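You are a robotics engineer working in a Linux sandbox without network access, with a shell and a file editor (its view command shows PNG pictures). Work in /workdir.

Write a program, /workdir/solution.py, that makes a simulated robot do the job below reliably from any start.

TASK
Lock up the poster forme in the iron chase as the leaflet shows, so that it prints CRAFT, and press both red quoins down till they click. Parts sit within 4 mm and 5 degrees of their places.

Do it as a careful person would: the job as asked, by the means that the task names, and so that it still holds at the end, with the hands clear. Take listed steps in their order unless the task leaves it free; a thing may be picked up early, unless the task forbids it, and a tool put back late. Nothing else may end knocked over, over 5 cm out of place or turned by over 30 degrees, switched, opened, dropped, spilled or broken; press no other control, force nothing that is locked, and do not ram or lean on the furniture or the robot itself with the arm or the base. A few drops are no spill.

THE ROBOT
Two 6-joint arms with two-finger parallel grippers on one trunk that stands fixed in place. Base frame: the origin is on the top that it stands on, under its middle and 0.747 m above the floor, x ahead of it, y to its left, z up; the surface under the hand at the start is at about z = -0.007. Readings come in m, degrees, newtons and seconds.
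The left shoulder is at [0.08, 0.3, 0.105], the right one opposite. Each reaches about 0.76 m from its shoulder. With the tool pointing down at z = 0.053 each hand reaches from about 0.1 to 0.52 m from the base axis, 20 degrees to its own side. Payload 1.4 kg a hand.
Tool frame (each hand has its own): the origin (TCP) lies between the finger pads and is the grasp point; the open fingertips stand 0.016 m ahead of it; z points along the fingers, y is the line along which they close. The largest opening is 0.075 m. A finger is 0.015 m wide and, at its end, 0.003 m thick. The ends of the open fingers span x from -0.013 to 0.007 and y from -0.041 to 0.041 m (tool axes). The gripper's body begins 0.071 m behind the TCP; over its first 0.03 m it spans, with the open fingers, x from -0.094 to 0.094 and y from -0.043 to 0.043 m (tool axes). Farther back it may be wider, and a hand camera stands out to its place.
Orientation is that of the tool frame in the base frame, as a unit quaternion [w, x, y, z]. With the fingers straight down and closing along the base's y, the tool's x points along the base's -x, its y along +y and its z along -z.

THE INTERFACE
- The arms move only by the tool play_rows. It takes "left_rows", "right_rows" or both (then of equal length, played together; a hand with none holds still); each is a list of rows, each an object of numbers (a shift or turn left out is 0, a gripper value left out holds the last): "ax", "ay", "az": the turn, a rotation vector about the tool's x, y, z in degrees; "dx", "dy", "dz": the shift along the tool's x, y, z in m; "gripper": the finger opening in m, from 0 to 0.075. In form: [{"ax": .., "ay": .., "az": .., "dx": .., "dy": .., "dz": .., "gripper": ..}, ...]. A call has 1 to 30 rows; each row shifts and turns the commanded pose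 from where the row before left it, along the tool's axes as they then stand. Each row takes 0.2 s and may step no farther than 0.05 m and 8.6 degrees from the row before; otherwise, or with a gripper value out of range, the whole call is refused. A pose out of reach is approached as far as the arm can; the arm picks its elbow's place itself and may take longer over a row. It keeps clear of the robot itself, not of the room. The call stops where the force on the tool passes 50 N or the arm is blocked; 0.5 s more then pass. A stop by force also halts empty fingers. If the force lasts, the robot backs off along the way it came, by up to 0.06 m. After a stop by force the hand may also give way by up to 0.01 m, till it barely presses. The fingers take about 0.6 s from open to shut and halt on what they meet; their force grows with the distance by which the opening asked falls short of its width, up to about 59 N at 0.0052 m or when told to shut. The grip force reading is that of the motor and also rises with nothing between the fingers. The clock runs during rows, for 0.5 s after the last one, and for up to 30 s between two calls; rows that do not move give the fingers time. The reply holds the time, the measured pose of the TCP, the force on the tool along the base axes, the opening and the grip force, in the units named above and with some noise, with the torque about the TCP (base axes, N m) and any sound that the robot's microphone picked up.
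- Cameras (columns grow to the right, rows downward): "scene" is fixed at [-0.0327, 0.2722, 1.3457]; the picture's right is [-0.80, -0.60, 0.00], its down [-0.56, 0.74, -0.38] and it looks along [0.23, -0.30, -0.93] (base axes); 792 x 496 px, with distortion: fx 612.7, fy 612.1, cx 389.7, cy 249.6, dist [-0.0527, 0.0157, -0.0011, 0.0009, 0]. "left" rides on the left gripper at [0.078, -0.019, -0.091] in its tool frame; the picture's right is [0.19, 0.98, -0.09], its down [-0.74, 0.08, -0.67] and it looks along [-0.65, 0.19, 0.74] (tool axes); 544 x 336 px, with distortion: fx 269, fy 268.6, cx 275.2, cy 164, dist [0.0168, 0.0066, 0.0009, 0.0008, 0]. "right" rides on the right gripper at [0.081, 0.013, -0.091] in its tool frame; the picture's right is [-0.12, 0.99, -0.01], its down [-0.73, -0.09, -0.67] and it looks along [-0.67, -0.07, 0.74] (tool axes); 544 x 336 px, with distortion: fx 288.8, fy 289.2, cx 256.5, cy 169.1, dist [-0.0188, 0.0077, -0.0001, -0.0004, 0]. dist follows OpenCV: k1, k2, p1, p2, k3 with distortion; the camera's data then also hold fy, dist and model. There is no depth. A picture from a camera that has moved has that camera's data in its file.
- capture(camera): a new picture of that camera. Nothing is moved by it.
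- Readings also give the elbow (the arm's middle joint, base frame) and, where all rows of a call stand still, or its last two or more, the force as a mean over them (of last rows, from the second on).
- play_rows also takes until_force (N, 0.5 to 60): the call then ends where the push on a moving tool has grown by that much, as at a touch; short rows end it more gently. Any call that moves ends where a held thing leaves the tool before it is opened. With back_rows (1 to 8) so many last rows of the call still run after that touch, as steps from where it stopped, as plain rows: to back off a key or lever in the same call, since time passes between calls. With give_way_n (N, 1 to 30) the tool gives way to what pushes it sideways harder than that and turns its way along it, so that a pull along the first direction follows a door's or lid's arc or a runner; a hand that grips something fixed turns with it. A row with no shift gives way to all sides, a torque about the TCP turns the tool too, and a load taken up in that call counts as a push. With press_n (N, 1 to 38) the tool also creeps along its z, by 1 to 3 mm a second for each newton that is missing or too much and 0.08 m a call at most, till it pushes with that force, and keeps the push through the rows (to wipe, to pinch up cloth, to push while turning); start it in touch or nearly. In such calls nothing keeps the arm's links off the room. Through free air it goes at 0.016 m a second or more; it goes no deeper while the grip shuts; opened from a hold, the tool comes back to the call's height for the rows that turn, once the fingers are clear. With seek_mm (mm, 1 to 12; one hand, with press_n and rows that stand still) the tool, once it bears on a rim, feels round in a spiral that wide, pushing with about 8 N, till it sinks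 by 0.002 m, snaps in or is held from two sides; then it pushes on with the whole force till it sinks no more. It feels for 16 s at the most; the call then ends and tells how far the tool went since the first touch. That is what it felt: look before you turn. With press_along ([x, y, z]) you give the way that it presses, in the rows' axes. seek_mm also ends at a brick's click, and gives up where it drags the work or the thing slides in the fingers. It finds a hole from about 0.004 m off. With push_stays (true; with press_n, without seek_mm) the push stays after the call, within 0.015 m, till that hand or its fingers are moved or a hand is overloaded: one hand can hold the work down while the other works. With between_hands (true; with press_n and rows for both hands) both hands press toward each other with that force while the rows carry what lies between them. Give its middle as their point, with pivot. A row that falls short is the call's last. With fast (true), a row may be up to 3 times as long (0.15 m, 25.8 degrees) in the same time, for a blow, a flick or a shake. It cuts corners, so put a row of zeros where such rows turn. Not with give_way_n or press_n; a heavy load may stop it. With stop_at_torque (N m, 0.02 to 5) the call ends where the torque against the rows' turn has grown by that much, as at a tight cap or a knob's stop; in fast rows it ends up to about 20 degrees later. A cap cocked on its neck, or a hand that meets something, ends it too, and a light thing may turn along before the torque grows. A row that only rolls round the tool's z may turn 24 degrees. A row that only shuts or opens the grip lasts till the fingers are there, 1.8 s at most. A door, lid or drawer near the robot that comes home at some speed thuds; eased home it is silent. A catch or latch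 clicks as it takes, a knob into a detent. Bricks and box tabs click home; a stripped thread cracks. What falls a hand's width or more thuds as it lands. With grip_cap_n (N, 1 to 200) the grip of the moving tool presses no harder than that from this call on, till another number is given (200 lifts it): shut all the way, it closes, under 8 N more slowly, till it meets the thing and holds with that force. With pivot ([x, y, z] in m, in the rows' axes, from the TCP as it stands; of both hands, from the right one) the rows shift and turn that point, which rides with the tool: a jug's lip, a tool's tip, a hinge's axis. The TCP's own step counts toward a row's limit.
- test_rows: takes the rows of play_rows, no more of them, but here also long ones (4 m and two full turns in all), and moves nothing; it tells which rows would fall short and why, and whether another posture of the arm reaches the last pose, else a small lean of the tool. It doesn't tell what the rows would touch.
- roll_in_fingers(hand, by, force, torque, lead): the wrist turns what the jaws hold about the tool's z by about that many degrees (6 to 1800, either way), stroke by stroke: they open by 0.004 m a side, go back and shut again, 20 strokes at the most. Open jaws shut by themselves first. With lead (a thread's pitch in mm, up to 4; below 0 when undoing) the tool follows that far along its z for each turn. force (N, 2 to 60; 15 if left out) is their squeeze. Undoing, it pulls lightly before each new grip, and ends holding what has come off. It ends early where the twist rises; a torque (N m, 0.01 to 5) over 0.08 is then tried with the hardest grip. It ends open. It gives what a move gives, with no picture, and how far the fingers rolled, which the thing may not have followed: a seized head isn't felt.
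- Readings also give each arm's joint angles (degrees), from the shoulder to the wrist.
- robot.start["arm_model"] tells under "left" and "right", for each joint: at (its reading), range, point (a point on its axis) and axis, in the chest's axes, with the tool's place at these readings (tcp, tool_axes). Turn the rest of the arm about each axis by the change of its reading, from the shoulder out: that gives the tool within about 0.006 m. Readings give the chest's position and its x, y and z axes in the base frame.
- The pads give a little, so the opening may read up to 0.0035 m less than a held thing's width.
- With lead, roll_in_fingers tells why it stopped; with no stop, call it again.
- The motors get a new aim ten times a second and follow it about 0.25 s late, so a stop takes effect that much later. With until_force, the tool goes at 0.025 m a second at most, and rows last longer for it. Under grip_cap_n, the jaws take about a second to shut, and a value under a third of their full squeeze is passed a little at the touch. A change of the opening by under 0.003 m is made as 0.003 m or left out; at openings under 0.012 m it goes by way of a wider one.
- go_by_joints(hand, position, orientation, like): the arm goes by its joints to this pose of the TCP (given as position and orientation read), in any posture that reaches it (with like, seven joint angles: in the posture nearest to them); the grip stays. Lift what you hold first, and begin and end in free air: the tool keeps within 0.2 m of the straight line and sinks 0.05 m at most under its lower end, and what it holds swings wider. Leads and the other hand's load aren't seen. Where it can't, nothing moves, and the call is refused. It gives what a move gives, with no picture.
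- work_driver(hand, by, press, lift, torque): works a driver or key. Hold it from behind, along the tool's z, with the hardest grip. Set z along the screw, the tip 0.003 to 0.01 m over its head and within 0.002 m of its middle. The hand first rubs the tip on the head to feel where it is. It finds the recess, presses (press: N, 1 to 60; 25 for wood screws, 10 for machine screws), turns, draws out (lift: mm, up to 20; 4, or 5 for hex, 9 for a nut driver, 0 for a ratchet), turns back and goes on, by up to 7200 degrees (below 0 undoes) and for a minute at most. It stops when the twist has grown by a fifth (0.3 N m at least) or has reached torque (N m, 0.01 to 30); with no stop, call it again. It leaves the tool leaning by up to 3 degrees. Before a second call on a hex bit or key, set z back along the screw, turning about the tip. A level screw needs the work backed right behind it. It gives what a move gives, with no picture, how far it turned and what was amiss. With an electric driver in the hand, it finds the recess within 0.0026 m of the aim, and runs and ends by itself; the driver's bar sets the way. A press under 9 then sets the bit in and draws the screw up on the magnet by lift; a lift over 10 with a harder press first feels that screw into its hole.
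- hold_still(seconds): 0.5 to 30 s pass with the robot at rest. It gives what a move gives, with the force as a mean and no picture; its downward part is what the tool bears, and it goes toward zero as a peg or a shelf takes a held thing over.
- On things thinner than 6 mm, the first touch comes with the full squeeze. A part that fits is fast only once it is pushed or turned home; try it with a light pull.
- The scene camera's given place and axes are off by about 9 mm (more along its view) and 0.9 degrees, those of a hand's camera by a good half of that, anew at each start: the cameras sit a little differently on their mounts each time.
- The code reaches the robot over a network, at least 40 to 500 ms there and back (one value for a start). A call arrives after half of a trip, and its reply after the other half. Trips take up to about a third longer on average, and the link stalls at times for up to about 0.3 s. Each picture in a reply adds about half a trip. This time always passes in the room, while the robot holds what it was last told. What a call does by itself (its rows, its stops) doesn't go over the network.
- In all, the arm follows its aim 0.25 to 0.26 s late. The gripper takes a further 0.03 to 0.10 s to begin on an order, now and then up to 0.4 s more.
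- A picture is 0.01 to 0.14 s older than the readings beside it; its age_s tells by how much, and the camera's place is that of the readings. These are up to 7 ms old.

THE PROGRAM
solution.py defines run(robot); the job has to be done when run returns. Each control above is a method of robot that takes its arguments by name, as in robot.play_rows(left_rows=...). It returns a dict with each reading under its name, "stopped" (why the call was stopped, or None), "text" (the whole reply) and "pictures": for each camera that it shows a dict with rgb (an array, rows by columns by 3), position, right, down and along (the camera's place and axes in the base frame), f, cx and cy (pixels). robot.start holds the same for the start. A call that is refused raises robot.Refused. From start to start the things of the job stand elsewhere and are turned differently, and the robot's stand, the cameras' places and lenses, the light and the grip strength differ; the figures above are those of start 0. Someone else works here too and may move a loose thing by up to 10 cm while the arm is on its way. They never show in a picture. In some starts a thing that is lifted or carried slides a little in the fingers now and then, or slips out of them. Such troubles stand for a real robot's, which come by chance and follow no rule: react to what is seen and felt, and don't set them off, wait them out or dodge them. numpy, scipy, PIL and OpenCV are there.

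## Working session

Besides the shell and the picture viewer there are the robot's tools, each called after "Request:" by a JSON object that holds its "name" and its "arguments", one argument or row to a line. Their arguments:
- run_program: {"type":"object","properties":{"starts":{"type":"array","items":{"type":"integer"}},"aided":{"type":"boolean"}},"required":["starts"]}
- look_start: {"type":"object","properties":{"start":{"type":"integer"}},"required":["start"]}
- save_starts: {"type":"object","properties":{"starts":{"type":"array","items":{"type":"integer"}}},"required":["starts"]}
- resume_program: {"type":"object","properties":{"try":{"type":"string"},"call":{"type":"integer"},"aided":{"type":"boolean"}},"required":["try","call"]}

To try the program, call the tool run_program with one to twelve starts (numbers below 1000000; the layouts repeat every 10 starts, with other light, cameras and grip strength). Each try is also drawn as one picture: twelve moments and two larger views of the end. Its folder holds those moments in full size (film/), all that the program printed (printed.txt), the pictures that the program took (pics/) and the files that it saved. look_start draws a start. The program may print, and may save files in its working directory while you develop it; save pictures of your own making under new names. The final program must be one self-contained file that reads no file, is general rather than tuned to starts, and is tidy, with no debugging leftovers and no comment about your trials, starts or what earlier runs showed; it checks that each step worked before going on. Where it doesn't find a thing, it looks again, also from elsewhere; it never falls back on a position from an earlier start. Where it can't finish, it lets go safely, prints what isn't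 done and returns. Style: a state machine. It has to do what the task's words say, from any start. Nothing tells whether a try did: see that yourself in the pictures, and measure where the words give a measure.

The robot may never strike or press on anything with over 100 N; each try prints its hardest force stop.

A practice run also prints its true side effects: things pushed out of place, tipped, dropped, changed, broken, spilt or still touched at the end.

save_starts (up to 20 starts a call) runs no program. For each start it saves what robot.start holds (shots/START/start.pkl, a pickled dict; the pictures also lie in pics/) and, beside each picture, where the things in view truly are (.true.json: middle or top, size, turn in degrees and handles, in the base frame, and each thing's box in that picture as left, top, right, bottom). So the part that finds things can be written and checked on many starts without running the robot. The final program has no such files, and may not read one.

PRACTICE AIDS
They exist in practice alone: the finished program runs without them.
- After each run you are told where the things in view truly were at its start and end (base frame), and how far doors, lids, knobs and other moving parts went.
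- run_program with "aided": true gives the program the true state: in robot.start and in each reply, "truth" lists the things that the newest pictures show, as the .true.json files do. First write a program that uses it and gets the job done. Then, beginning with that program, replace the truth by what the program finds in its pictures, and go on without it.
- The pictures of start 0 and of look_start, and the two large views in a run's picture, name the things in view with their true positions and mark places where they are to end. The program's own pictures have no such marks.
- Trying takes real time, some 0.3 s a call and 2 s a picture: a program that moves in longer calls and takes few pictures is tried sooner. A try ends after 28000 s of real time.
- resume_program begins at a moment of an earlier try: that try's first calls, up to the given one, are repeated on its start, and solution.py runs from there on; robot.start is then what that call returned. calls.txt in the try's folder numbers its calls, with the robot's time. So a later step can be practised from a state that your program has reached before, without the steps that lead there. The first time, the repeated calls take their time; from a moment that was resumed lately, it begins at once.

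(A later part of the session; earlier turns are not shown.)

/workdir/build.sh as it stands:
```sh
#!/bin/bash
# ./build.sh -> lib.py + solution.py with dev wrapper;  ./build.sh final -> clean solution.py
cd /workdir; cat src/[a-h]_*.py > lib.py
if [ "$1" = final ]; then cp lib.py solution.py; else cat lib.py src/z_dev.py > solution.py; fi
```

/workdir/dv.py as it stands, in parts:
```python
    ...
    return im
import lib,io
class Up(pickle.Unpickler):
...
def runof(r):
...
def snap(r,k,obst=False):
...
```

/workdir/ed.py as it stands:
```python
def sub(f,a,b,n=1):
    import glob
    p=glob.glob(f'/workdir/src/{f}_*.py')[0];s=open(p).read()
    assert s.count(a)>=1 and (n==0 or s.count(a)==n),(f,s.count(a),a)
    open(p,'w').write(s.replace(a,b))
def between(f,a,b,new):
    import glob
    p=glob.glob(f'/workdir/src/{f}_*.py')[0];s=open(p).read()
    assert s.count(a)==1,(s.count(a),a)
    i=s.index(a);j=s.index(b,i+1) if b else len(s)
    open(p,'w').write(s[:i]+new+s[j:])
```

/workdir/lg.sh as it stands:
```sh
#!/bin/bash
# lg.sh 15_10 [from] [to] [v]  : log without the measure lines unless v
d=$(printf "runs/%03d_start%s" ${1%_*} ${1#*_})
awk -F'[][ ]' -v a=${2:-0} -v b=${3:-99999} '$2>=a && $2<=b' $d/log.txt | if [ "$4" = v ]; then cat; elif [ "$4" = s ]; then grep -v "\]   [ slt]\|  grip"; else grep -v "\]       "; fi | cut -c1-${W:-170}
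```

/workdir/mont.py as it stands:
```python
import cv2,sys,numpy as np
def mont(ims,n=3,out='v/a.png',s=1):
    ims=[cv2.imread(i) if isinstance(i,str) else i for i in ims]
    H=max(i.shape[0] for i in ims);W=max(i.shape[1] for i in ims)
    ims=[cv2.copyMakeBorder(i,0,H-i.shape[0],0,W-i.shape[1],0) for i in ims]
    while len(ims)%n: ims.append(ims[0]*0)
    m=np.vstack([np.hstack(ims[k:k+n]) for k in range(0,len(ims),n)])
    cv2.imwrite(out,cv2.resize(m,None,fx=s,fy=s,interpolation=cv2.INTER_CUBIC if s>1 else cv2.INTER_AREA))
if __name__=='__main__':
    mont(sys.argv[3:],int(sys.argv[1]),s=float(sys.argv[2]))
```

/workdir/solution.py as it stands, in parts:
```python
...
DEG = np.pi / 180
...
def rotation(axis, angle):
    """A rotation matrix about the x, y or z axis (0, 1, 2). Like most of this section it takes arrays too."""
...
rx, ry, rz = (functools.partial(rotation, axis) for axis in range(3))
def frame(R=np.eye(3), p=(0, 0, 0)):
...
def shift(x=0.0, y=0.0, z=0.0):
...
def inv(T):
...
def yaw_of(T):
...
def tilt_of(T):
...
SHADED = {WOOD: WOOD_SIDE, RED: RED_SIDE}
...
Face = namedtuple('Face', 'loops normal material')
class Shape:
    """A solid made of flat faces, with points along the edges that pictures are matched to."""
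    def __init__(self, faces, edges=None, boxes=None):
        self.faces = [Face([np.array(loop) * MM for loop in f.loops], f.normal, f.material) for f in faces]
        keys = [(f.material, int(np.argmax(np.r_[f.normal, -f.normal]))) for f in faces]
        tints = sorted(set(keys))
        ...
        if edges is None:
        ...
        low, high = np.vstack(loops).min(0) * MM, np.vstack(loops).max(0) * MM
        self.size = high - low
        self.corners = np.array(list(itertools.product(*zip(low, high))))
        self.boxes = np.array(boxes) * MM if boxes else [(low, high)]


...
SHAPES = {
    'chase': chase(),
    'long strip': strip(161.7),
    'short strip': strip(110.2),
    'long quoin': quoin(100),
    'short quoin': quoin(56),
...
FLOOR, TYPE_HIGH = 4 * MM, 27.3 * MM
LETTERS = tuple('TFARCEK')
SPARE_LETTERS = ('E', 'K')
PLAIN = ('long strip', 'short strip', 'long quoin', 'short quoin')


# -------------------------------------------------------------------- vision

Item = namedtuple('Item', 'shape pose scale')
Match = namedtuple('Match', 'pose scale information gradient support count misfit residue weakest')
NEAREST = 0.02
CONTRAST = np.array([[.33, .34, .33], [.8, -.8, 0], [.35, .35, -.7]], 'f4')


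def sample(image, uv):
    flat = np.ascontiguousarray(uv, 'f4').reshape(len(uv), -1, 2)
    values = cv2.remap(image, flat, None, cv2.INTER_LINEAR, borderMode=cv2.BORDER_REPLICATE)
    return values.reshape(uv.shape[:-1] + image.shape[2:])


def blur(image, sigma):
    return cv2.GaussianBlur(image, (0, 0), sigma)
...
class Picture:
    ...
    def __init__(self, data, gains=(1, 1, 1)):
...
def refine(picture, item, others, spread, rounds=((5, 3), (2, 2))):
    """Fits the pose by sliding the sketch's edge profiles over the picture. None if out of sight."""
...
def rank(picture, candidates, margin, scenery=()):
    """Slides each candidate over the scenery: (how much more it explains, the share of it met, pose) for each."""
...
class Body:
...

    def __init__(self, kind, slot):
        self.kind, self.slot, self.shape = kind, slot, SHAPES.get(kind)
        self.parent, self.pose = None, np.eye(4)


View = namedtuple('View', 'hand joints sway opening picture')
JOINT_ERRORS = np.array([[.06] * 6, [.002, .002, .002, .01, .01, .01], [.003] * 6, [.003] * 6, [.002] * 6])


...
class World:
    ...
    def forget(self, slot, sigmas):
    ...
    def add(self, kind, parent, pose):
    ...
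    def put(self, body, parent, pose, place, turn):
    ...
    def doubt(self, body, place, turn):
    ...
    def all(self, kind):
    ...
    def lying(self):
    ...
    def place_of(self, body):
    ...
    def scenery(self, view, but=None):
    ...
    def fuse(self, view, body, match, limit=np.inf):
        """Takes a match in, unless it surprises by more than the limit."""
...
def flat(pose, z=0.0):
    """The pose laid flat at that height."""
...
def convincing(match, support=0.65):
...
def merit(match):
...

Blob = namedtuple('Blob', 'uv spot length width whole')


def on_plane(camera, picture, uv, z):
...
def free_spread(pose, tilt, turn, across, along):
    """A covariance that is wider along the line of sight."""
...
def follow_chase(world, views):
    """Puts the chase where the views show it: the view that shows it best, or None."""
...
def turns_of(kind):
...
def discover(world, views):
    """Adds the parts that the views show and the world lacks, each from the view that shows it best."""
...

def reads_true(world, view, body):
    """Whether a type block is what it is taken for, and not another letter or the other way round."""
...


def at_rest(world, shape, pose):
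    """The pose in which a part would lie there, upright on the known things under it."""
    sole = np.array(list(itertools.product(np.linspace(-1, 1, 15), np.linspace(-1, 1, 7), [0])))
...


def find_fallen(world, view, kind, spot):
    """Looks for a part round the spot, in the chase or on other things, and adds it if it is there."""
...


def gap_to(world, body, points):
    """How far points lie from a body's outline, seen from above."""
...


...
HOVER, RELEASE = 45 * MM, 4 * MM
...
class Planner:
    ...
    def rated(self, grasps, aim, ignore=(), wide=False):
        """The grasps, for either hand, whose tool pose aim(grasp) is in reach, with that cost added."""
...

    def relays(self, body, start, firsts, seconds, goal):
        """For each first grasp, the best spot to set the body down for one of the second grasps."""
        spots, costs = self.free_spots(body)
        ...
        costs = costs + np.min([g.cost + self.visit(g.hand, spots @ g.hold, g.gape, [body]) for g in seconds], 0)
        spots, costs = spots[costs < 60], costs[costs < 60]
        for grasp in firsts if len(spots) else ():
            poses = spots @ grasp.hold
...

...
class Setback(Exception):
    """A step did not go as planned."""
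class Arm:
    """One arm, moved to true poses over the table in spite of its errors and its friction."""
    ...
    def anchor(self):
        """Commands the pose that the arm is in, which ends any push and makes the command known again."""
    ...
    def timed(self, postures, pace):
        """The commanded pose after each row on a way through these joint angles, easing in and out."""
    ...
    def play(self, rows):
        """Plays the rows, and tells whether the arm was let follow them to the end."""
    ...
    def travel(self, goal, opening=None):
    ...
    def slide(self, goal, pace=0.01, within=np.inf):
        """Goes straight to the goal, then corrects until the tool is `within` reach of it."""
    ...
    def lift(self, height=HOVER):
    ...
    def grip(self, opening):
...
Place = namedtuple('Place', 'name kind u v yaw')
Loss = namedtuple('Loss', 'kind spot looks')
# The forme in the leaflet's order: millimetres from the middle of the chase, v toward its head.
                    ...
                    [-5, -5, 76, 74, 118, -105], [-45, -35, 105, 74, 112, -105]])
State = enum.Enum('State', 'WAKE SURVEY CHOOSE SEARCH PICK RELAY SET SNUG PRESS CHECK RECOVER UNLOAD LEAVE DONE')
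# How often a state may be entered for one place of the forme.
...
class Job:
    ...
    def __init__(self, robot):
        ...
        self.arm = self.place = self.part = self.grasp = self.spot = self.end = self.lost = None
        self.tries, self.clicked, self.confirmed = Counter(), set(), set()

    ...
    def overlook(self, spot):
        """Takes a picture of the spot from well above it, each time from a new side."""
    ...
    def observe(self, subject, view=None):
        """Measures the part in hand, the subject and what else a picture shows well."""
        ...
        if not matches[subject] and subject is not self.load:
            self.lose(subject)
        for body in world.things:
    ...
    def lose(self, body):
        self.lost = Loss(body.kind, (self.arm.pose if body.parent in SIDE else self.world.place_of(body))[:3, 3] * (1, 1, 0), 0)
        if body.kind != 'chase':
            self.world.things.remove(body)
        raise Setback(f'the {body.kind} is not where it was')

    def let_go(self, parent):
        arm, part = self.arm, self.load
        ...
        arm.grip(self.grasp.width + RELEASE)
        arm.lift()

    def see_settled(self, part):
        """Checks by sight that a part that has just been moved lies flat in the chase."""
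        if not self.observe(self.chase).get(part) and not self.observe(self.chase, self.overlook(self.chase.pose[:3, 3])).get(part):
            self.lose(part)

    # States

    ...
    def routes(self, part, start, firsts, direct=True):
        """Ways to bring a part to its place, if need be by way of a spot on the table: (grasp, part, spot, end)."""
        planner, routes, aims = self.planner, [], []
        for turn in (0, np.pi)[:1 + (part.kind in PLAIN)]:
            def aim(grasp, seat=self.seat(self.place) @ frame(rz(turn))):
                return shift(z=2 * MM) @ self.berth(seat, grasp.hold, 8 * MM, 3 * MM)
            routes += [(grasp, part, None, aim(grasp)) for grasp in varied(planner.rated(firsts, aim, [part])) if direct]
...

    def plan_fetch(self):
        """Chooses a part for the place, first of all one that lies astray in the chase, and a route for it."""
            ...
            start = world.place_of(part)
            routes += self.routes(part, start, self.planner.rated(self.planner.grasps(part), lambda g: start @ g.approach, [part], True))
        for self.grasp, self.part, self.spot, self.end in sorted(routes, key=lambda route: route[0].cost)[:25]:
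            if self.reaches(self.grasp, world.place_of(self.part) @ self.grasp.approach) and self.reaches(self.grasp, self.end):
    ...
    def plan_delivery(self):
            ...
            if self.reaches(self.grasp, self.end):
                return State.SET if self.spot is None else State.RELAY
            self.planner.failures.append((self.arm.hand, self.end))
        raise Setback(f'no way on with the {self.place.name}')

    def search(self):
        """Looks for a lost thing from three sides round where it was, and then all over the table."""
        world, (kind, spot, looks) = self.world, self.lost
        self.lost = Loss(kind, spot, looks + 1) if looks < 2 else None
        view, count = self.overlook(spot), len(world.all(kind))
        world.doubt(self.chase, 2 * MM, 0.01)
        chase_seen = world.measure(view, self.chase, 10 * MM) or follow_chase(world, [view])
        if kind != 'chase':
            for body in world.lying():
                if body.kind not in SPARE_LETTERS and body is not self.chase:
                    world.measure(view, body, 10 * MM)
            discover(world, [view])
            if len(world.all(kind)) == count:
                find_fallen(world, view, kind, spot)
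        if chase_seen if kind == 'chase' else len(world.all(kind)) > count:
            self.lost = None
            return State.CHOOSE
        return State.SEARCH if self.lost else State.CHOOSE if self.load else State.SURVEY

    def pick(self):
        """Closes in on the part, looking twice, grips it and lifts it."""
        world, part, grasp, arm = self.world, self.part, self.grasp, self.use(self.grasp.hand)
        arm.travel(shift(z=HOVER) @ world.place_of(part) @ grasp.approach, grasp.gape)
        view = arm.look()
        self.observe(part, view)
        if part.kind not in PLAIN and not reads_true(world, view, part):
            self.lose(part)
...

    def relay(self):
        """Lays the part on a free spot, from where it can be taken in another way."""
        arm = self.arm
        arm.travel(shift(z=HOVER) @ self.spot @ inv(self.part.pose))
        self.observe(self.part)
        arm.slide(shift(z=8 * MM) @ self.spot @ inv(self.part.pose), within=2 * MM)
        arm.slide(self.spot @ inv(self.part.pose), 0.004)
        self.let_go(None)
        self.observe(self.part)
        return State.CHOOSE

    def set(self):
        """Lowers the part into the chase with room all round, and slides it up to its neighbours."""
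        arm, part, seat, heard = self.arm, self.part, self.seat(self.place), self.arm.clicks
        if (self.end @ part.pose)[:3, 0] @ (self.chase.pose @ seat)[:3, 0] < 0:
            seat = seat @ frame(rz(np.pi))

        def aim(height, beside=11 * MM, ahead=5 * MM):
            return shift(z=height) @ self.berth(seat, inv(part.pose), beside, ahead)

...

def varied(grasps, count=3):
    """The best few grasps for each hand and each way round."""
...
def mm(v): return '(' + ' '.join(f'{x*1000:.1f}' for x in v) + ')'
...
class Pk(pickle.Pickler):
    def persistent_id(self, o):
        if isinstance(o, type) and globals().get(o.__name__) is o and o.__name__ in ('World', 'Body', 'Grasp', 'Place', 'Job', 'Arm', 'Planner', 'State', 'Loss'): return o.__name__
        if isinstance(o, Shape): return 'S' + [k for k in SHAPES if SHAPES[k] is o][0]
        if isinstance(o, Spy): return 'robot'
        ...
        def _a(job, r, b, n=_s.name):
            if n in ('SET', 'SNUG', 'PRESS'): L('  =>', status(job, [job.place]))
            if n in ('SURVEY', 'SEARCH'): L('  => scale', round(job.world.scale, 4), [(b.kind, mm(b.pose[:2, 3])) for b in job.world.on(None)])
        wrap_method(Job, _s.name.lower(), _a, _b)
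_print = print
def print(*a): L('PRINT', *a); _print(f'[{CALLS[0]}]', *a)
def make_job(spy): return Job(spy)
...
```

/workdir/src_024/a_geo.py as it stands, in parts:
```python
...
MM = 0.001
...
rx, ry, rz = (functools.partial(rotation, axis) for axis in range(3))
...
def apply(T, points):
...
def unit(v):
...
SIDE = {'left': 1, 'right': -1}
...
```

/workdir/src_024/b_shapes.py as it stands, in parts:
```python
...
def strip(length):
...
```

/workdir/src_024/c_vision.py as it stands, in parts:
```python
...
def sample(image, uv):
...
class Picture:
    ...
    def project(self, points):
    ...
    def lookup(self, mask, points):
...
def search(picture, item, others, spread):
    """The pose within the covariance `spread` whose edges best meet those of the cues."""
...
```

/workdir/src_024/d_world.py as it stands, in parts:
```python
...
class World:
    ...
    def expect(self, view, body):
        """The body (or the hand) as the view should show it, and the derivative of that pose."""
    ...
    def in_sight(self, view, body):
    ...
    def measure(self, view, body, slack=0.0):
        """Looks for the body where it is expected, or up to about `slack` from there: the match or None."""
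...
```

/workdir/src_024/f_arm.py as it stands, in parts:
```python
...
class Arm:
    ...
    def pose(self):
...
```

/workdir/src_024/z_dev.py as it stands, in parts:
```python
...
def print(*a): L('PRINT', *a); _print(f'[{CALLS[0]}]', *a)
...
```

```bash
cd /workdir && ./lg.sh 24_33 496 515 v | grep -v " in sup" | cut -c1-170
```

```text
[496 822s]   slide n=1 miss 1.1/1.5 (-0.4 -0.1 1.0) z (27.6) F [0.2, -0.1, 0.9]
[497 824s]   grip (0.0 18.4)
[498 826s]   slide n=1 miss 3.0/inf (-2.0 -0.3 -2.0) z (74.4) F [0.2, -0.5, -0.9]
[498 826s] SET foot quoin cpu 106
[500 830s]   travel left (243.7 71.5 81.7) err (0.1 -0.3 -0.8)
[501 830s]   look #115 left (243.3 71.4 80.6) <62.3 7.8 108.5 58.1 99.9 -18.7>
[501 830s]       long quoin held sup 0.90 n 131 mis 0.00 res 0.40 d (-1.4 -3.3 -4.6) <-1.0 0.8 -0.7>
[501 830s]       chase  sup 0.96 n 350 mis 0.01 res 0.27 d (-1.1 -0.4 0.2) <0.0 -0.0 -0.1>
[501 830s]       short quoin in NONE sight 0.24
[501 830s]       long strip in NONE sight 0.59
[502 833s]   slide n=1 miss 1.1/2.0 (0.6 0.2 -0.8) z (58.4) F [0.3, 0.2, -0.6]
[503 833s]   look #116 left (241.0 72.6 57.6) <62.5 10.0 111.5 54.1 100.0 -17.6>
[503 833s]       long quoin held NONE sight 0.63
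[503 833s]       chase  sup 0.78 n 264 mis 0.00 res 0.36 d (-0.4 0.2 -0.1) <-0.0 -0.0 0.1>
[503 833s] PRINT SET: the long quoin has shifted in the fingers
[503 833s] RECOVER foot quoin cpu 107
[504 836s]   slide n=1 miss 0.4/inf (0.2 0.2 0.3) z (102.5) F [0.2, -0.9, -1.1]
[505 836s] RELAY foot quoin cpu 109
[507 840s]   travel left (174.5 52.3 78.6) err (-0.2 0.4 0.3)
[508 840s]   look #117 left (174.2 52.7 78.9) <76.6 5.8 110.8 59.3 99.6 -13.0>
[508 840s]       long quoin held sup 0.85 n 137 mis 0.00 res 0.43 d (-0.6 0.3 2.4) <-0.5 5.1 -1.1>
[508 840s]       chase  sup 0.95 n 350 mis 0.01 res 0.28 d (-0.1 -0.6 0.2) <0.1 0.0 -0.1>
[509 843s]   slide n=1 miss 1.6/2.0 (-1.3 -0.3 -0.8) z (39.3) F [0.4, -0.2, 0.1]
[510 845s]   slide n=1 miss 2.7/inf (-1.0 0.9 2.3) z (31.3) F [0.0, 0.3, 0.4]
[511 847s]   grip (24.6 24.5)
[512 849s]   slide n=1 miss 0.8/inf (0.2 0.8 -0.2) z (77.6) F [-0.5, 0.4, -0.9]
[513 849s]   look #118 left (174.3 52.3 77.4) <76.8 11.3 106.1 64.6 100.7 -11.9>
[513 849s]       long quoin  sup 0.99 n 148 mis 0.00 res 0.37 d (2.4 0.4 -0.3) <0.0 -0.1 0.1>
[513 849s]       chase  sup 0.88 n 361 mis 0.01 res 0.30 d (-0.6 0.1 -0.1) <0.0 0.1 0.1>
[515 856s]   travel left (229.6 388.1 272.6) err (-1.9 -1.0 4.5)
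```

```bash
cd /workdir && grep -l "held thing left" runs/*/log.txt | while read f; do echo $f; grep -B6 "! play_rows.*held thing left" $f | grep -E "SET|RELAY|PICK|grip" | tail -2 | cut -c1-100; grep "! play_rows.*held thing left" $f | cut -c1-60; done; ls runs/*/log.txt | wc -l; grep -h "shifted in" runs/*/log.txt | cut -c1-100; grep -n "held sup" runs/0{18,19,20,24}*/log.txt | python3 -c "
import sys,re
for l in sys.stdin:
    m=re.search(r'd \((\S+) (\S+) (\S+)\) <(\S+) (\S+) (\S+)>',l);v=[abs(float(x)) for x in m.groups()]
    if max(v[:3])>3.5 or max(v[3:])>3.5: print(l.strip()[5:150])
"
```

```text
runs/017_start11/log.txt
[268 509s]   grip (0.0 32.8)
[269 511s] SET letter R cpu 46
[271 514s]   ! play_rows stopped in row 11 (left hand): the 
runs/019_start17/log.txt
[121 252s]   grip (0.0 27.0)
[122 254s] SET letter T cpu 53
[124 256s]   ! play_rows stopped in row 8 (left hand): the h
runs/020_start41/log.txt
[376 656s]   grip (0.0 15.5)
[377 658s] SET foot strip cpu 79
[379 661s]   ! play_rows stopped in row 8 (right hand): the 
runs/024_start31/log.txt
[394 688s]   grip (0.0 15.7)
[395 690s] SET foot strip cpu 79
[397 696s]   ! play_rows stopped in row 27 (right hand): the
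45
[227 470s] PRINT SET: the A has shifted in the fingers
[503 833s] PRINT SET: the long quoin has shifted in the fingers
019_start14/log.txt:814:[492 750s]       short strip held sup 0.95 n 115 mis 0.10 res 0.20 d (1.6 -0.3 5.0) <-0.1 -0.3 0.3>
019_start14/log.txt:978:[581 881s]       long quoin held sup 0.85 n 125 mis 0.01 res 0.42 d (3.0 1.6 6.8) <-0.5 -0.2 -0.3>
019_start15/log.txt:1011:[552 924s]       long quoin held sup 0.91 n 125 mis 0.00 res 0.40 d (-1.2 0.4 4.8) <0.6 -0.2 0.4>
024_start33/log.txt:137:[140 289s]       T held sup 0.95 n 143 mis 0.07 res 0.22 d (1.7 0.4 3.8) <-0.3 0.5 0.2>
024_start33/log.txt:942:[501 830s]       long quoin held sup 0.90 n 131 mis 0.00 res 0.40 d (-1.4 -3.3 -4.6) <-1.0 0.8 -0.7>
024_start33/log.txt:972:[508 840s]       long quoin held sup 0.85 n 137 mis 0.00 res 0.43 d (-0.6 0.3 2.4) <-0.5 5.1 -1.1>
024_start36/log.txt:890:[500 813s]       long quoin held sup 0.92 n 112 mis 0.00 res 0.47 d (-0.3 0.1 4.1) <0.2 -0.1 0.4>
```

```bash
cd /workdir && for f in runs/02[04]*/log.txt; do echo -n "$(grep -c '\] CHECK' $f) "; done; echo; for f in runs/02[04]*/log.txt; do grep '\] SNUG' $f | sed 's/.*SNUG //; s/ cpu.*//' | sort | uniq -c | awk '$1>=3{printf "%s ", $0}'; done | tr -s ' '; echo; cat sh.py; python3 sh.py 24_33 113,114,118,126 2 1 0
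```

```text
1 1 2 0 1 1 1 1 4 1 1 1 1 1 1 2 

from dv import *
# python3 sh.py 14_10 30,31,32 [cols] [scale] [overlay 0/1]
a=sys.argv
ks=[k for p in a[2].split(',') for k in (range(int(p.split('-')[0]),int(p.split('-')[1])+1) if '-' in p else [int(p)])]
show(a[1],ks,int(a[3]) if len(a)>3 else 3,int(a[4]) if len(a)>4 else 1,len(a)<6 or a[5]=='1',crop=eval(a[6]) if len(a)>6 else None)
```

View /workdir/v/a.png

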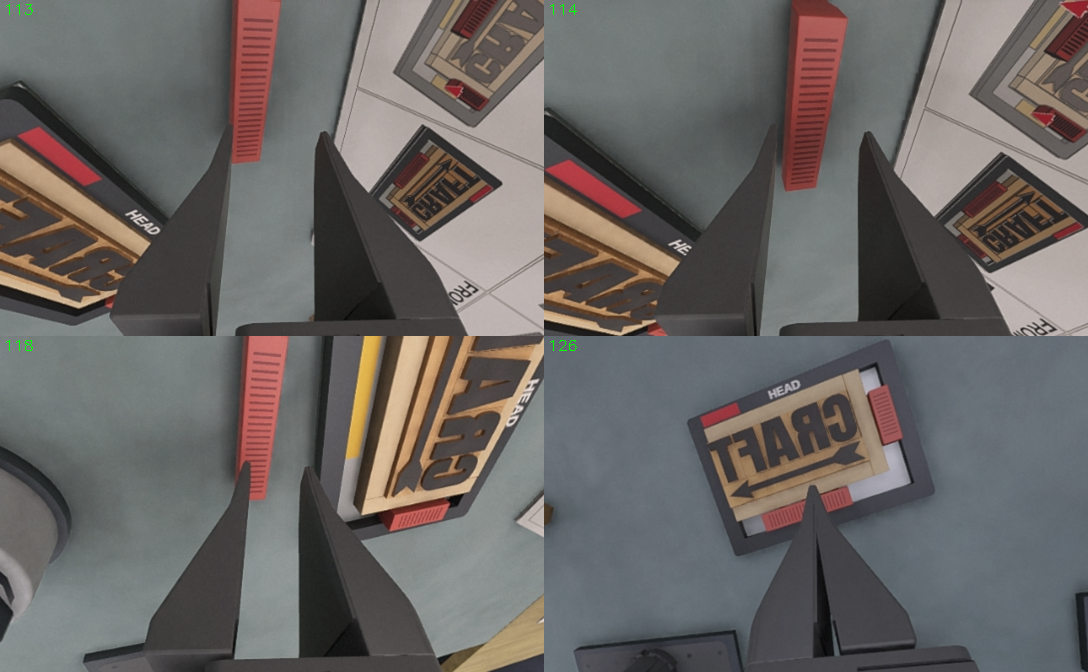

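```bash
cd /workdir && export OMP_NUM_THREADS=1 OPENBLAS_NUM_THREADS=1 && cat > t17.py <<'E'
from dv import *
def ribs(pic,item,roll):
    L,Wd,H=item.shape.size*item.scale
    n=rx(roll*np.pi/2)[:,2]
    x=np.arange(-L/2+6*MM,L/2-6*MM,.4*MM)
    P=apply(item.pose,np.outer(x,(1,0,0))+(0,0,H/2)+n*(0,Wd/2,H/2))
    face=-(unit(P)@(item.pose[:3,:3]@n))
    ok=pic.lookup(pic.clear,P)&(face>.3)
    if ok.sum()<50: return None
    t=np.log(sample(pic.rgb,pic.project(P))[:,0]+5);t=(t-ndimage.gaussian_filter1d(t,6))[ok]
    ps=np.arange(3.4,4.8,.04);a=np.abs(np.exp(2j*np.pi*x[ok]/(ps[:,None]*MM*item.scale))@t)/len(t)
    return f'd{P[:,2].mean()*1000:.0f} p{ps[a.argmax()]:.2f} a{a.max()*1000:.0f} r{a.max()/t.std():.2f}'
for r in sys.argv[1:]:
    n=len(runof(r)['snaps']);out={0:[],1:[]}
    for k in list(range(40,n-25,9))+list(range(n-25,n,3))+[n-1]:
        J,v=snap(r,k);W=J.world
        for b in W.things:
            if 'quoin' in b.kind and b.parent not in SIDE and W.in_sight(v,b)>.5 and W.measure(v,b,.006):
                for roll in (0,1,3):
                    s=ribs(v.picture,W.expect(v,b)[0],roll)
                    if s and (roll==0 or b.parent is None): out[roll%2].append(b.kind[0]+' '+s)
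    print(r,'TOP',' | '.join(out[0]));print('   SIDE',' | '.join(out[1]))
E
python3 t17.py 24_33 24_35 24_36 20_14
```

```text
24_33 TOP l d250 p4.04 a31 r0.68 | l d237 p4.08 a7 r0.37 | l d275 p4.04 a3 r0.37 | l d297 p3.92 a4 r0.37 | s d145 p4.04 a63 r0.69 | l d135 p4.04 a74 r0.68 | s d244 p4.08 a26 r0.65 | l d141 p4.04 a63 r0.67 | l d158 p4.00 a55 r0.68 | s d245 p4.04 a32 r0.69 | l d263 p4.00 a27 r0.66 | s d245 p4.04 a32 r0.69 | l d263 p4.00 a27 r0.66
   SIDE l d251 p4.48 a3 r0.25 | l d245 p4.76 a1 r0.17 | l d241 p4.60 a2 r0.20 | l d278 p4.76 a1 r0.14 | l d298 p4.12 a2 r0.22
24_35 TOP s d121 p4.04 a80 r0.64 | s d279 p3.96 a4 r0.27 | s d219 p4.00 a40 r0.70 | l d227 p4.04 a37 r0.65 | l d224 p4.04 a38 r0.66 | s d158 p4.04 a54 r0.67 | l d143 p4.04 a55 r0.68 | l d165 p4.04 a50 r0.68 | s d244 p4.00 a26 r0.69 | l d255 p4.00 a23 r0.69 | s d244 p4.00 a26 r0.69 | l d255 p4.00 a23 r0.69
   SIDE s d121 p4.32 a1 r0.13 | s d396 p3.64 a2 r0.15 | s d283 p4.00 a4 r0.28 | s d222 p4.76 a7 r0.39 | l d230 p4.52 a4 r0.19 | s d216 p3.76 a6 r0.44 | l d226 p3.72 a4 r0.16 | s d159 p4.28 a5 r0.23
24_36 TOP l d155 p4.04 a56 r0.69 | s d331 p4.12 a10 r0.56 | s d151 p4.04 a58 r0.69 | l d133 p4.04 a65 r0.68 | l d155 p4.04 a54 r0.68 | s d259 p4.00 a23 r0.69 | l d263 p4.00 a26 r0.69 | s d259 p4.00 a23 r0.69 | l d263 p4.00 a26 r0.69
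   SIDE l d160 p4.36 a3 r0.26 | s d329 p3.44 a1 r0.22 | s d152 p4.76 a3 r0.18
20_14 TOP l d228 p4.04 a32 r0.69 | l d172 p4.04 a22 r0.65 | l d224 p4.04 a18 r0.57 | l d247 p4.04 a25 r0.68 | l d238 p4.04 a26 r0.68 | s d151 p4.04 a50 r0.68 | l d135 p4.04 a56 r0.66 | l d149 p4.04 a57 r0.68 | s d273 p4.00 a19 r0.68 | l d267 p4.00 a20 r0.67 | s d273 p4.00 a19 r0.68 | l d267 p4.00 a20 r0.67
   SIDE s d322 p3.64 a2 r0.31 | l d228 p4.56 a3 r0.25 | l d174 p3.56 a1 r0.15 | l d230 p3.40 a3 r0.21 | l d246 p3.76 a1 r0.13 | l d238 p3.48 a2 r0.20 | s d149 p3.60 a2 r0.22
```

```bash
cd /workdir && cat > e2.py <<'E'
from ed import *
# shapes
sub('b',"        self.size = high - low\n","        self.size = high - low\n        self.long_axis = int(self.size[1] > self.size[0])\n")
sub('b',"PLAIN = ('long strip', 'short strip', 'long quoin', 'short quoin')\n",'''PLAIN = ('long strip', 'short strip', 'long quoin', 'short quoin')
RIB_PITCH = 4.03 * MM


@functools.lru_cache(None)
def shape_of(kind, topples):
    """The shape of a thing that has toppled that many times about its long axis."""
    shape = SHAPES.get(kind)
    if not topples:
        return shape
    R = rotation(shape.long_axis, topples * np.pi / 2).round()
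    corners = shape.corners @ R.T
    foot, lit, faces = (*corners.mean(0)[:2], corners[:, 2].min()), {side: top for top, side in SHADED.items()}, []
    for loops, normal, material in shape.faces:
        lighting = lit if R[2] @ normal > 0.9 else SHADED
        faces.append(Face([(loop @ R.T - foot) / MM for loop in loops], R @ normal, lighting.get(material, material)))
    return Shape(faces)
''')
# world
sub('d','''    def __init__(self, kind, slot):
        self.kind, self.slot, self.shape = kind, slot, SHAPES.get(kind)
        self.parent, self.pose = None, np.eye(4)
''','''    def __init__(self, kind, slot):
        self.kind, self.slot, self.topples = kind, slot, 0
        self.parent, self.pose = None, np.eye(4)

    @property
    def shape(self):
        return shape_of(self.kind, self.topples)
''')
between('d','def reads_true(world, view, body):','def at_rest(','''def ribbing(picture, item, topples):
    """Whether a quoin shows its ribs on the face that has them after so many topples: 1, -1, or 0 if unseen."""
    length, width, height = item.shape.size * item.scale
    normal, x = rx(topples * np.pi / 2)[:, 2], np.arange(6 * MM - length / 2, length / 2 - 6 * MM, RIB_PITCH / 10)
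    points = apply(item.pose, np.outer(x, (1, 0, 0)) + (normal + (0, 0, 1)) * (0, width / 2, height / 2))
    uv = picture.project(points)
    seen = picture.lookup(picture.clear, points) & (unit(points) @ item.pose[:3, :3] @ normal < -0.3)
    seen &= np.linalg.norm(np.gradient(uv, axis=0), axis=1) > 0.36
    if seen.sum() < 50:
        return 0
    light = np.log(sample(picture.tones, uv)[:, 0].clip(0) + 5)
    ripple = (light - ndimage.gaussian_filter1d(light, 6))[seen]
    waves = np.exp(2j * np.pi * np.outer(np.linspace(0.96, 1.04, 9), x[seen] / (RIB_PITCH * item.scale)))
    return 1 if np.abs(waves @ ripple).max() / seen.sum() > 0.45 * ripple.std() + 0.002 else -1


def rib_score(picture, item, topples):
    """Positive if a quoin's ribs speak for that many topples, negative if they speak against it."""
    signs = [ribbing(picture, item, k) for k in range(4)]
    return signs[topples] or -max(signs)


def reads_true(world, view, body):
    """Whether a part is what it is taken for, and not another letter, the other way round or on another face."""
    item, others = world.expect(view, body)[0], world.scenery(view, body)
    if body.kind in PLAIN or body.topples:
        return 'quoin' not in body.kind or rib_score(view.picture, item, body.topples) >= 0
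    spread = free_spread(item.pose, .01, .03, .001, .005)
    kinds = LETTERS if body.kind in LETTERS else [body.kind]
    merits = {(kind, turn): merit(refine(view.picture, Item(SHAPES[kind], item.pose @ frame(rz(turn)), item.scale), others, spread))
              for kind in kinds for turn in (0, np.pi)}
    return merits[body.kind, 0] > max(merits.values()) - 0.03


''')
between('d','def find_fallen(world, view, kind, spot):','def gap_to(','''def guess_fallen(world, view, kind, topples, spot):
    """The likeliest poses of a part that has come to rest near the spot."""
    camera, picture, shape = world.camera(view), view.picture, shape_of(kind, topples)
    turned = [Item(shape, inv(camera) @ frame(rz(a), (*spot[:2], 0.005)), world.scale) for a in turns_of(kind)]
    guesses = rank(picture, turned, int(0.08 * picture.f / camera[2, 3]), world.scenery(view))
    top = shift(z=shape.size[2] * world.scale)
    for _, _, pose in sorted(guesses, key=lambda guess: -guess[0])[:3]:
        rest, uv = camera @ pose, picture.project((pose @ top)[:3, 3])
        for _ in range(2):
            rest = at_rest(world, shape, rest)
            rest[:3, 3] += on_plane(camera, picture, uv, (rest @ top)[2, 3]) - (rest @ top)[:3, 3]
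        yield rest


def fit_fallen(world, views, kind, topples, pose):
    """Fits a part that may lie aslant to the views in turn."""
    shape, spread = shape_of(kind, topples), np.diag(np.square([.12, .12, .1, .004, .004, .004]))
    for fit in (locate, refine):
        matches = []
        for view in views:
            camera, spread = world.camera(view), spread + np.diag(np.repeat([.01, MM], 3) ** 2)
            match = fit(view.picture, Item(shape, inv(camera) @ pose, world.scale), world.scenery(view), spread)
            if match:
                pose, spread = camera @ match.pose, inv(inv(spread) + match.information)
                matches.append((view, match))
    if len(matches) < 2:
        return Fall(-np.inf, topples, pose, matches)
    float_above = np.abs(apply(pose - at_rest(world, shape, pose), shape.corners)[:, 2]).mean()
    ribs = sum(rib_score(view.picture, Item(shape, match.pose, world.scale), topples) for view, match in matches if 'quoin' in kind)
    score = np.mean([merit(match) for _, match in matches]) + 0.3 * np.sign(ribs) - 20 * np.clip(float_above, 0.002, 0.015)
    return Fall(score, topples, pose, matches)


def find_fallen(world, views, kind, spot):
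    """Looks for a part round the spot, on any of its faces and on top of anything: the best fit, or None."""
    fall = max((fit_fallen(world, order, kind, topples, pose) for order in (views[::-1], views)[:4 - len(views)]
                for topples in range(1 if 'strip' in kind else 4)
                for pose in guess_fallen(world, order[0], kind, topples, spot)), key=lambda fall: fall.score)
    sure = [match for _, match in fall.matches if convincing(match, 0.75) and match.residue < 0.55]
    return fall if len(sure) > 1 else None


def add_fallen(world, kind, fall):
    body, chase = world.add(kind, None, fall.pose), world.all('chase')[0]
    body.topples = fall.topples
    world.forget(body.slot, [.1, .1, .1, .005, .005, .005])
    parent = None if gap_to(world, chase, fall.pose[:3, 3]) else chase
    floor = FLOOR * world.scale if parent else 0
    if np.abs(apply(fall.pose - flat(fall.pose, floor), body.shape.corners)[:, 2]).max() < 5 * MM:
        world.put(body, parent, flat(inv(chase.pose) @ fall.pose if parent else fall.pose, floor), 0.005, 0.1)
    for view, match in fall.matches:
        world.fuse(view, body, match, 40)


''')
sub('d',"Blob = namedtuple('Blob', 'uv spot length width whole')\n","Blob = namedtuple('Blob', 'uv spot length width whole')\nFall = namedtuple('Fall', 'score topples pose matches')\n")
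sub('d','would lie there, upright on the known things under it.','would lie there, on the known things under it.')
# planner
sub('e','''    def relays(self, body, start, firsts, seconds, goal):
        """For each first grasp, the best spot to set the body down for one of the second grasps."""''','''    def tipped(self, body):
        """The pose of a toppled body when it stands on an edge, leaning over toward its proper face."""
        shape, scale = body.shape, self.world.scale
        middle, sense = shape.corners.mean(0) * scale, 1 if body.topples == 3 else -1
        turns = rotation(shape.long_axis, sense * np.radians(range(100)))
        heights = ((middle - shape.points * scale) @ turns[:, 2].T).max(0)
        beyond = heights[:75].argmax() + 12
        return frame(turns[beyond], (0, 0, heights[beyond])) @ shift(*-middle)

    def relays(self, body, start, firsts, seconds, goal, stance=np.eye(4)):
        """For each first grasp, the best spot to set the body down for one of the second grasps."""''')
sub('e',"        spots, costs = spots[costs < 60], costs[costs < 60]\n","        spots, costs = spots[costs < 60] @ stance, costs[costs < 60]\n")
# job
sub('g',"'WAKE SURVEY CHOOSE SEARCH PICK RELAY SET","'WAKE SURVEY CHOOSE SEARCH PICK RELAY RIGHT SET")
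sub('g',"Loss = namedtuple('Loss', 'kind spot looks')","Loss = namedtuple('Loss', 'kind spot views')")
sub('g',"self.tries, self.clicked, self.confirmed = Counter(), set(), set()","self.tries, self.clicked, self.confirmed, self.fallen, self.gauged = Counter(), set(), set(), set(), set()")
sub('g','''self.world.place_of(body))[:3, 3] * (1, 1, 0), 0)
        if body.kind != 'chase':
            self.world.things.remove(body)
        raise Setback(f'the {body.kind} is not where it was')
''','''self.world.place_of(body))[:3, 3] * (1, 1, 0), [])
        if body.parent:
            self.fallen.add(body.kind)
        if body.kind != 'chase':
            self.world.things.remove(body)
        return Setback(f'the {body.kind} is not where it was')
''')
sub('g',"self.lost = Loss(body.kind, (self.arm.pose if","self.lost = Loss(body.kind, (self.arm.pose @ body.pose if")
sub('g',"  self.lose(","  raise self.lose(",0)
sub('g','''        planner, routes, aims = self.planner, [], []
''','''        planner, routes, aims = self.planner, [], []
        if part.topples:
            return self.rightings(part, start, firsts)
''')
sub('g','''    def plan_fetch(self):''','''    def rightings(self, part, start, firsts):
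        """Routes that tip a toppled part back over or, failing that, lay it down for a better grasp."""
        planner, stance, routes = self.planner, self.planner.tipped(part), []
        leans = [(grasp, np.pi - tilt_of(stance @ grasp.hold)) for grasp in firsts]
        able = [grasp._replace(cost=grasp.cost + (lean / (20 * DEG)) ** 2) for grasp, lean in leans if lean < 59 * DEG]
        seconds = varied([grasp._replace(hand=hand) for hand in SIDE for grasp in planner.grasps(part)], 1)
        for grasps, pose, extra in [(able, stance, 0), (firsts, np.eye(4), 25)]:
            relays = planner.relays(part, start, varied(grasps), seconds, self.chase.pose, pose)
            routes += [(grasp._replace(cost=grasp.cost + extra), part, spot, spot @ grasp.hold) for grasp, spot in relays]
        return sorted(routes, key=lambda route: route[0].cost)

    def needs_gauging(self, part):
        """A strip looks the same on its side, so after a fall only its width between the fingers tells."""
        return 'strip' in part.kind and part.kind in self.fallen and part not in self.gauged

    def delivery(self):
        return State.SET if self.spot is None else State.RIGHT if tilt_of(self.spot) > DEG else State.RELAY

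    def plan_fetch(self):''')
sub('g','''            routes += self.routes(part, start, self.planner.rated(self.planner.grasps(part), lambda g: start @ g.approach, [part], True))
''','''            grasps = [g._replace(cost=g.cost + 20 * (self.needs_gauging(part) and not is_square(g))) for g in self.planner.grasps(part)]
            routes += self.routes(part, start, self.planner.rated(grasps, lambda g: start @ g.approach, [part], True))
''')
sub('g',"return State.SET if self.spot is None else State.RELAY\n            self.planner","return self.delivery()\n            self.planner")
sub('g','''        arm.lift()
        return State.SET if self.spot is None else State.RELAY
''','''        arm.lift()
        if self.needs_gauging(part) and is_square(grasp):
            self.gauged.add(part)
            if arm.opening < grasp.width - 1.25 * MM:
                part.topples = 1
                return State.CHOOSE
        return self.delivery()
''')
sub('g',"if part.kind not in PLAIN and not reads_true(","if not reads_true(")
between('g','    def search(self):','    def pick(self):','''    def search(self):
        """Looks for a lost thing from three sides round where it was, and then all over the table."""
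        world, (kind, spot, views) = self.world, self.lost
        self.lost = self.lost if len(views) < 2 else None
        view, count = self.overlook(spot), len(world.all(kind))
        views.append(view)
        world.doubt(self.chase, 2 * MM, 0.01)
        found = world.measure(view, self.chase, 10 * MM) or follow_chase(world, [view])
        if kind != 'chase':
            for body in world.lying():
                if body.kind not in SPARE_LETTERS and body is not self.chase:
                    world.measure(view, body, 10 * MM)
            if kind not in self.fallen:
                discover(world, [view])
            fall = len(views) > 1 and len(world.all(kind)) == count and find_fallen(world, views, kind, spot)
            if fall:
                add_fallen(world, kind, fall)
            found = len(world.all(kind)) > count
        if found:
            self.lost = None
            return State.CHOOSE
        return State.SEARCH if self.lost else State.CHOOSE if self.load else State.SURVEY

''')
between('g','    def relay(self):','    def set(self):','''    def relay(self):
        """Lays the part on a free spot, from where it can be taken in another way."""
        self.lower_to(self.spot)
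        self.let_go(None)
        self.observe(self.part)
        return State.CHOOSE

    def right(self):
        """Stands a toppled part on its edge, and draws the hand away to the side to which it is to fall."""
        arm, axis = self.arm, self.spot[:3, self.part.shape.long_axis]
        away = np.cross(axis, (0, 0, 1))
        self.lower_to(self.spot)
        self.lose(self.part)
        arm.grip(self.grasp.width + RELEASE)
        arm.slide(shift(*away * np.sign(away @ self.spot[:3, 2]) * 15 * MM) @ arm.pose, 0.004)
        arm.lift()
        return State.SEARCH

''')
sub('g','''    def let_go(self, parent):''','''    def lower_to(self, spot):
        arm, part = self.arm, self.load
        arm.travel(shift(z=HOVER) @ spot @ inv(part.pose))
        self.observe(part)
        arm.slide(shift(z=8 * MM) @ spot @ inv(part.pose), within=2 * MM)
        with contextlib.suppress(Setback):
            arm.slide(spot @ inv(part.pose), 0.004, 2 * MM)

    def let_go(self, parent):''')
sub('g','def varied(grasps','''def is_square(grasp):
    return abs(grasp.hold[2, 1]) < 0.1


def varied(grasps''')
# dev wrapper
sub('z',"        if isinstance(o, Shape): return","        if isinstance(o, View): return 'big'\n        if isinstance(o, Shape): return")
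E
python3 e2.py && cat > inj.py <<'E'

# ---- drop injection
RNG = [None]; DROPPED = set(); PROB = 0.55
_drive = Arm.drive; _travel = Arm.travel; CARRY = [False]
def travel_i(arm, *a, **k):
    CARRY[0] = True
    try: return _travel(arm, *a, **k)
    finally: CARRY[0] = False
def drive_i(arm, postures, pace=0.035, opening=None):
    job = JOB[0]
    if RNG[0] is None: RNG[0] = np.random.default_rng(int(job.robot.start['pictures']['scene']['rgb'].sum()) + SEED)
    if CARRY[0] and arm.load and job.place not in DROPPED:
        DROPPED.add(job.place)
        if RNG[0].random() < PROB:
            poses = arm.timed(postures, pace); n = max(2, min(29, int(len(poses) * RNG[0].uniform(.15, 1))))
            rows = arm.rows(poses[:n]); rows[-2]['gripper'] = arm.opening + 0.005
            arm.play(rows); arm.play([{'gripper': 0}]); arm.anchor()
            L('INJECT drop', job.place.name, n, 'of', len(poses), mm(arm.pose[:3, 3]))
            raise Setback('injected drop')
    return _drive(arm, postures, pace, opening)
Arm.travel = travel_i; Arm.drive = drive_i
SEED = 0
def print(*a):
    L('PRINT', *a)
    if 'injected' not in a[0] and 'RECOVER' not in a[0]: _print(f'[{CALLS[0]}]', str(a[0])[:90])
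E
python3 - <<'E'
from ed import *
sub('z',"_print = print\n",'''def true_of(kind):
    key = {'arrow': 'arrow', 'long strip': 'long furn', 'short strip': 'short furn', 'long quoin': 'long wedge', 'short quoin': 'short wedge'}.get(kind, f' {kind.lower()} letter')
    return ' | '.join(f"{mm(t['centre'])} yaw {t['yaw']} tilt {t['tilt']} z {mm(t['foot_top_z'])}" for n in TRUTH if key in n for t in TRUTH[n])
_ff = find_fallen
def find_fallen(world, views, kind, spot):
    f = _ff(world, views, kind, spot)
    L('FALL', kind, f and f'score {f.score:.2f} topples {f.topples} {mm(f.pose[:3, 3])} yaw {yaw_of(f.pose)/DEG:.0f} tilt {tilt_of(f.pose)/DEG:.0f}', 'TRUE', true_of(kind))
    return f
_print = print
''')
sub('z',"if n in ('SURVEY', 'SEARCH')","if n in ('SURVEY',)")
E
./build.sh && cat inj.py >> solution.py && python3 -c "import solution"
export OMP_NUM_THREADS=1 OPENBLAS_NUM_THREADS=1
cat > t18.py <<'E'
from dv import *
J,v=snap('24_31',90,True);W=J.world
for b in W.frames: b.topples=0
J.fallen=set();J.gauged=set()
for kind,t in [('long strip',1),('T',1),('A',2),('A',3),('arrow',1),('arrow',2),('long quoin',1),('long quoin',2),('short quoin',3)]:
    b=W.add(kind,None,frame(rz(.3),(.28,.1,0)));b.topples=t;t0=time.time()
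    f=J.planner.rated(J.planner.grasps(b),lambda g:b.pose@g.approach,[b],True)
    R=J.rightings(b,b.pose,f);g,_,spot,end=R[0]
    print(kind,t,b.shape.size*1000,'tip',round(tilt_of(spot)/DEG),g.hand,'cost %.1f w %.1f'%(g.cost,g.width*1000),'lean',round(180-tilt_of(g.hold)/DEG),round(180-tilt_of(end)/DEG),spot[:3,3],'%.1fs'%(time.time()-t0))
    W.things.remove(b)
E
sed -i 's/^import lib,io$/import lib,io\nlib.Body.topples=0/' dv.py; python3 t18.py
```

```text
long strip 1 [161.7  16.   17. ] tip 55 left cost 9.1 w 15.4 lean 8 55 [0.261 0.078 0.006] 4.4s
T 1 [23.3 50.8 29.2] tip 51 left cost 4.8 w 48.9 lean 16 35 [0.276 0.065 0.009] 7.1s
A 2 [37.9 50.8 23.3] tip 77 left cost 14.2 w 48.9 lean 32 45 [0.276 0.04  0.017] 5.7s
A 3 [23.3 50.8 37.9] tip 44 left cost 3.5 w 48.9 lean 24 20 [0.275 0.063 0.008] 7.2s
arrow 1 [161.7  23.3  25.4] tip 55 right cost 8.9 w 22.4 lean 8 55 [0.284 0.084 0.009] 4.2s
arrow 2 [161.7  25.4  23.3] tip 68 right cost 12.9 w 27.4 lean 12 56 [0.287 0.057 0.01 ] 4.1s
long quoin 1 [100.  22.  20.] tip 68 right cost 12.7 w 22.8 lean 12 56 [0.283 0.083 0.009] 4.4s
long quoin 2 [100.  20.  22.] tip 54 left cost 8.6 w 19.2 lean 0 54 [0.258 0.017 0.008] 4.6s
short quoin 3 [56. 22. 20.] tip 68 left cost 13.0 w 22.8 lean 14 56 [0.289 0.05  0.009] 7.0s
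```

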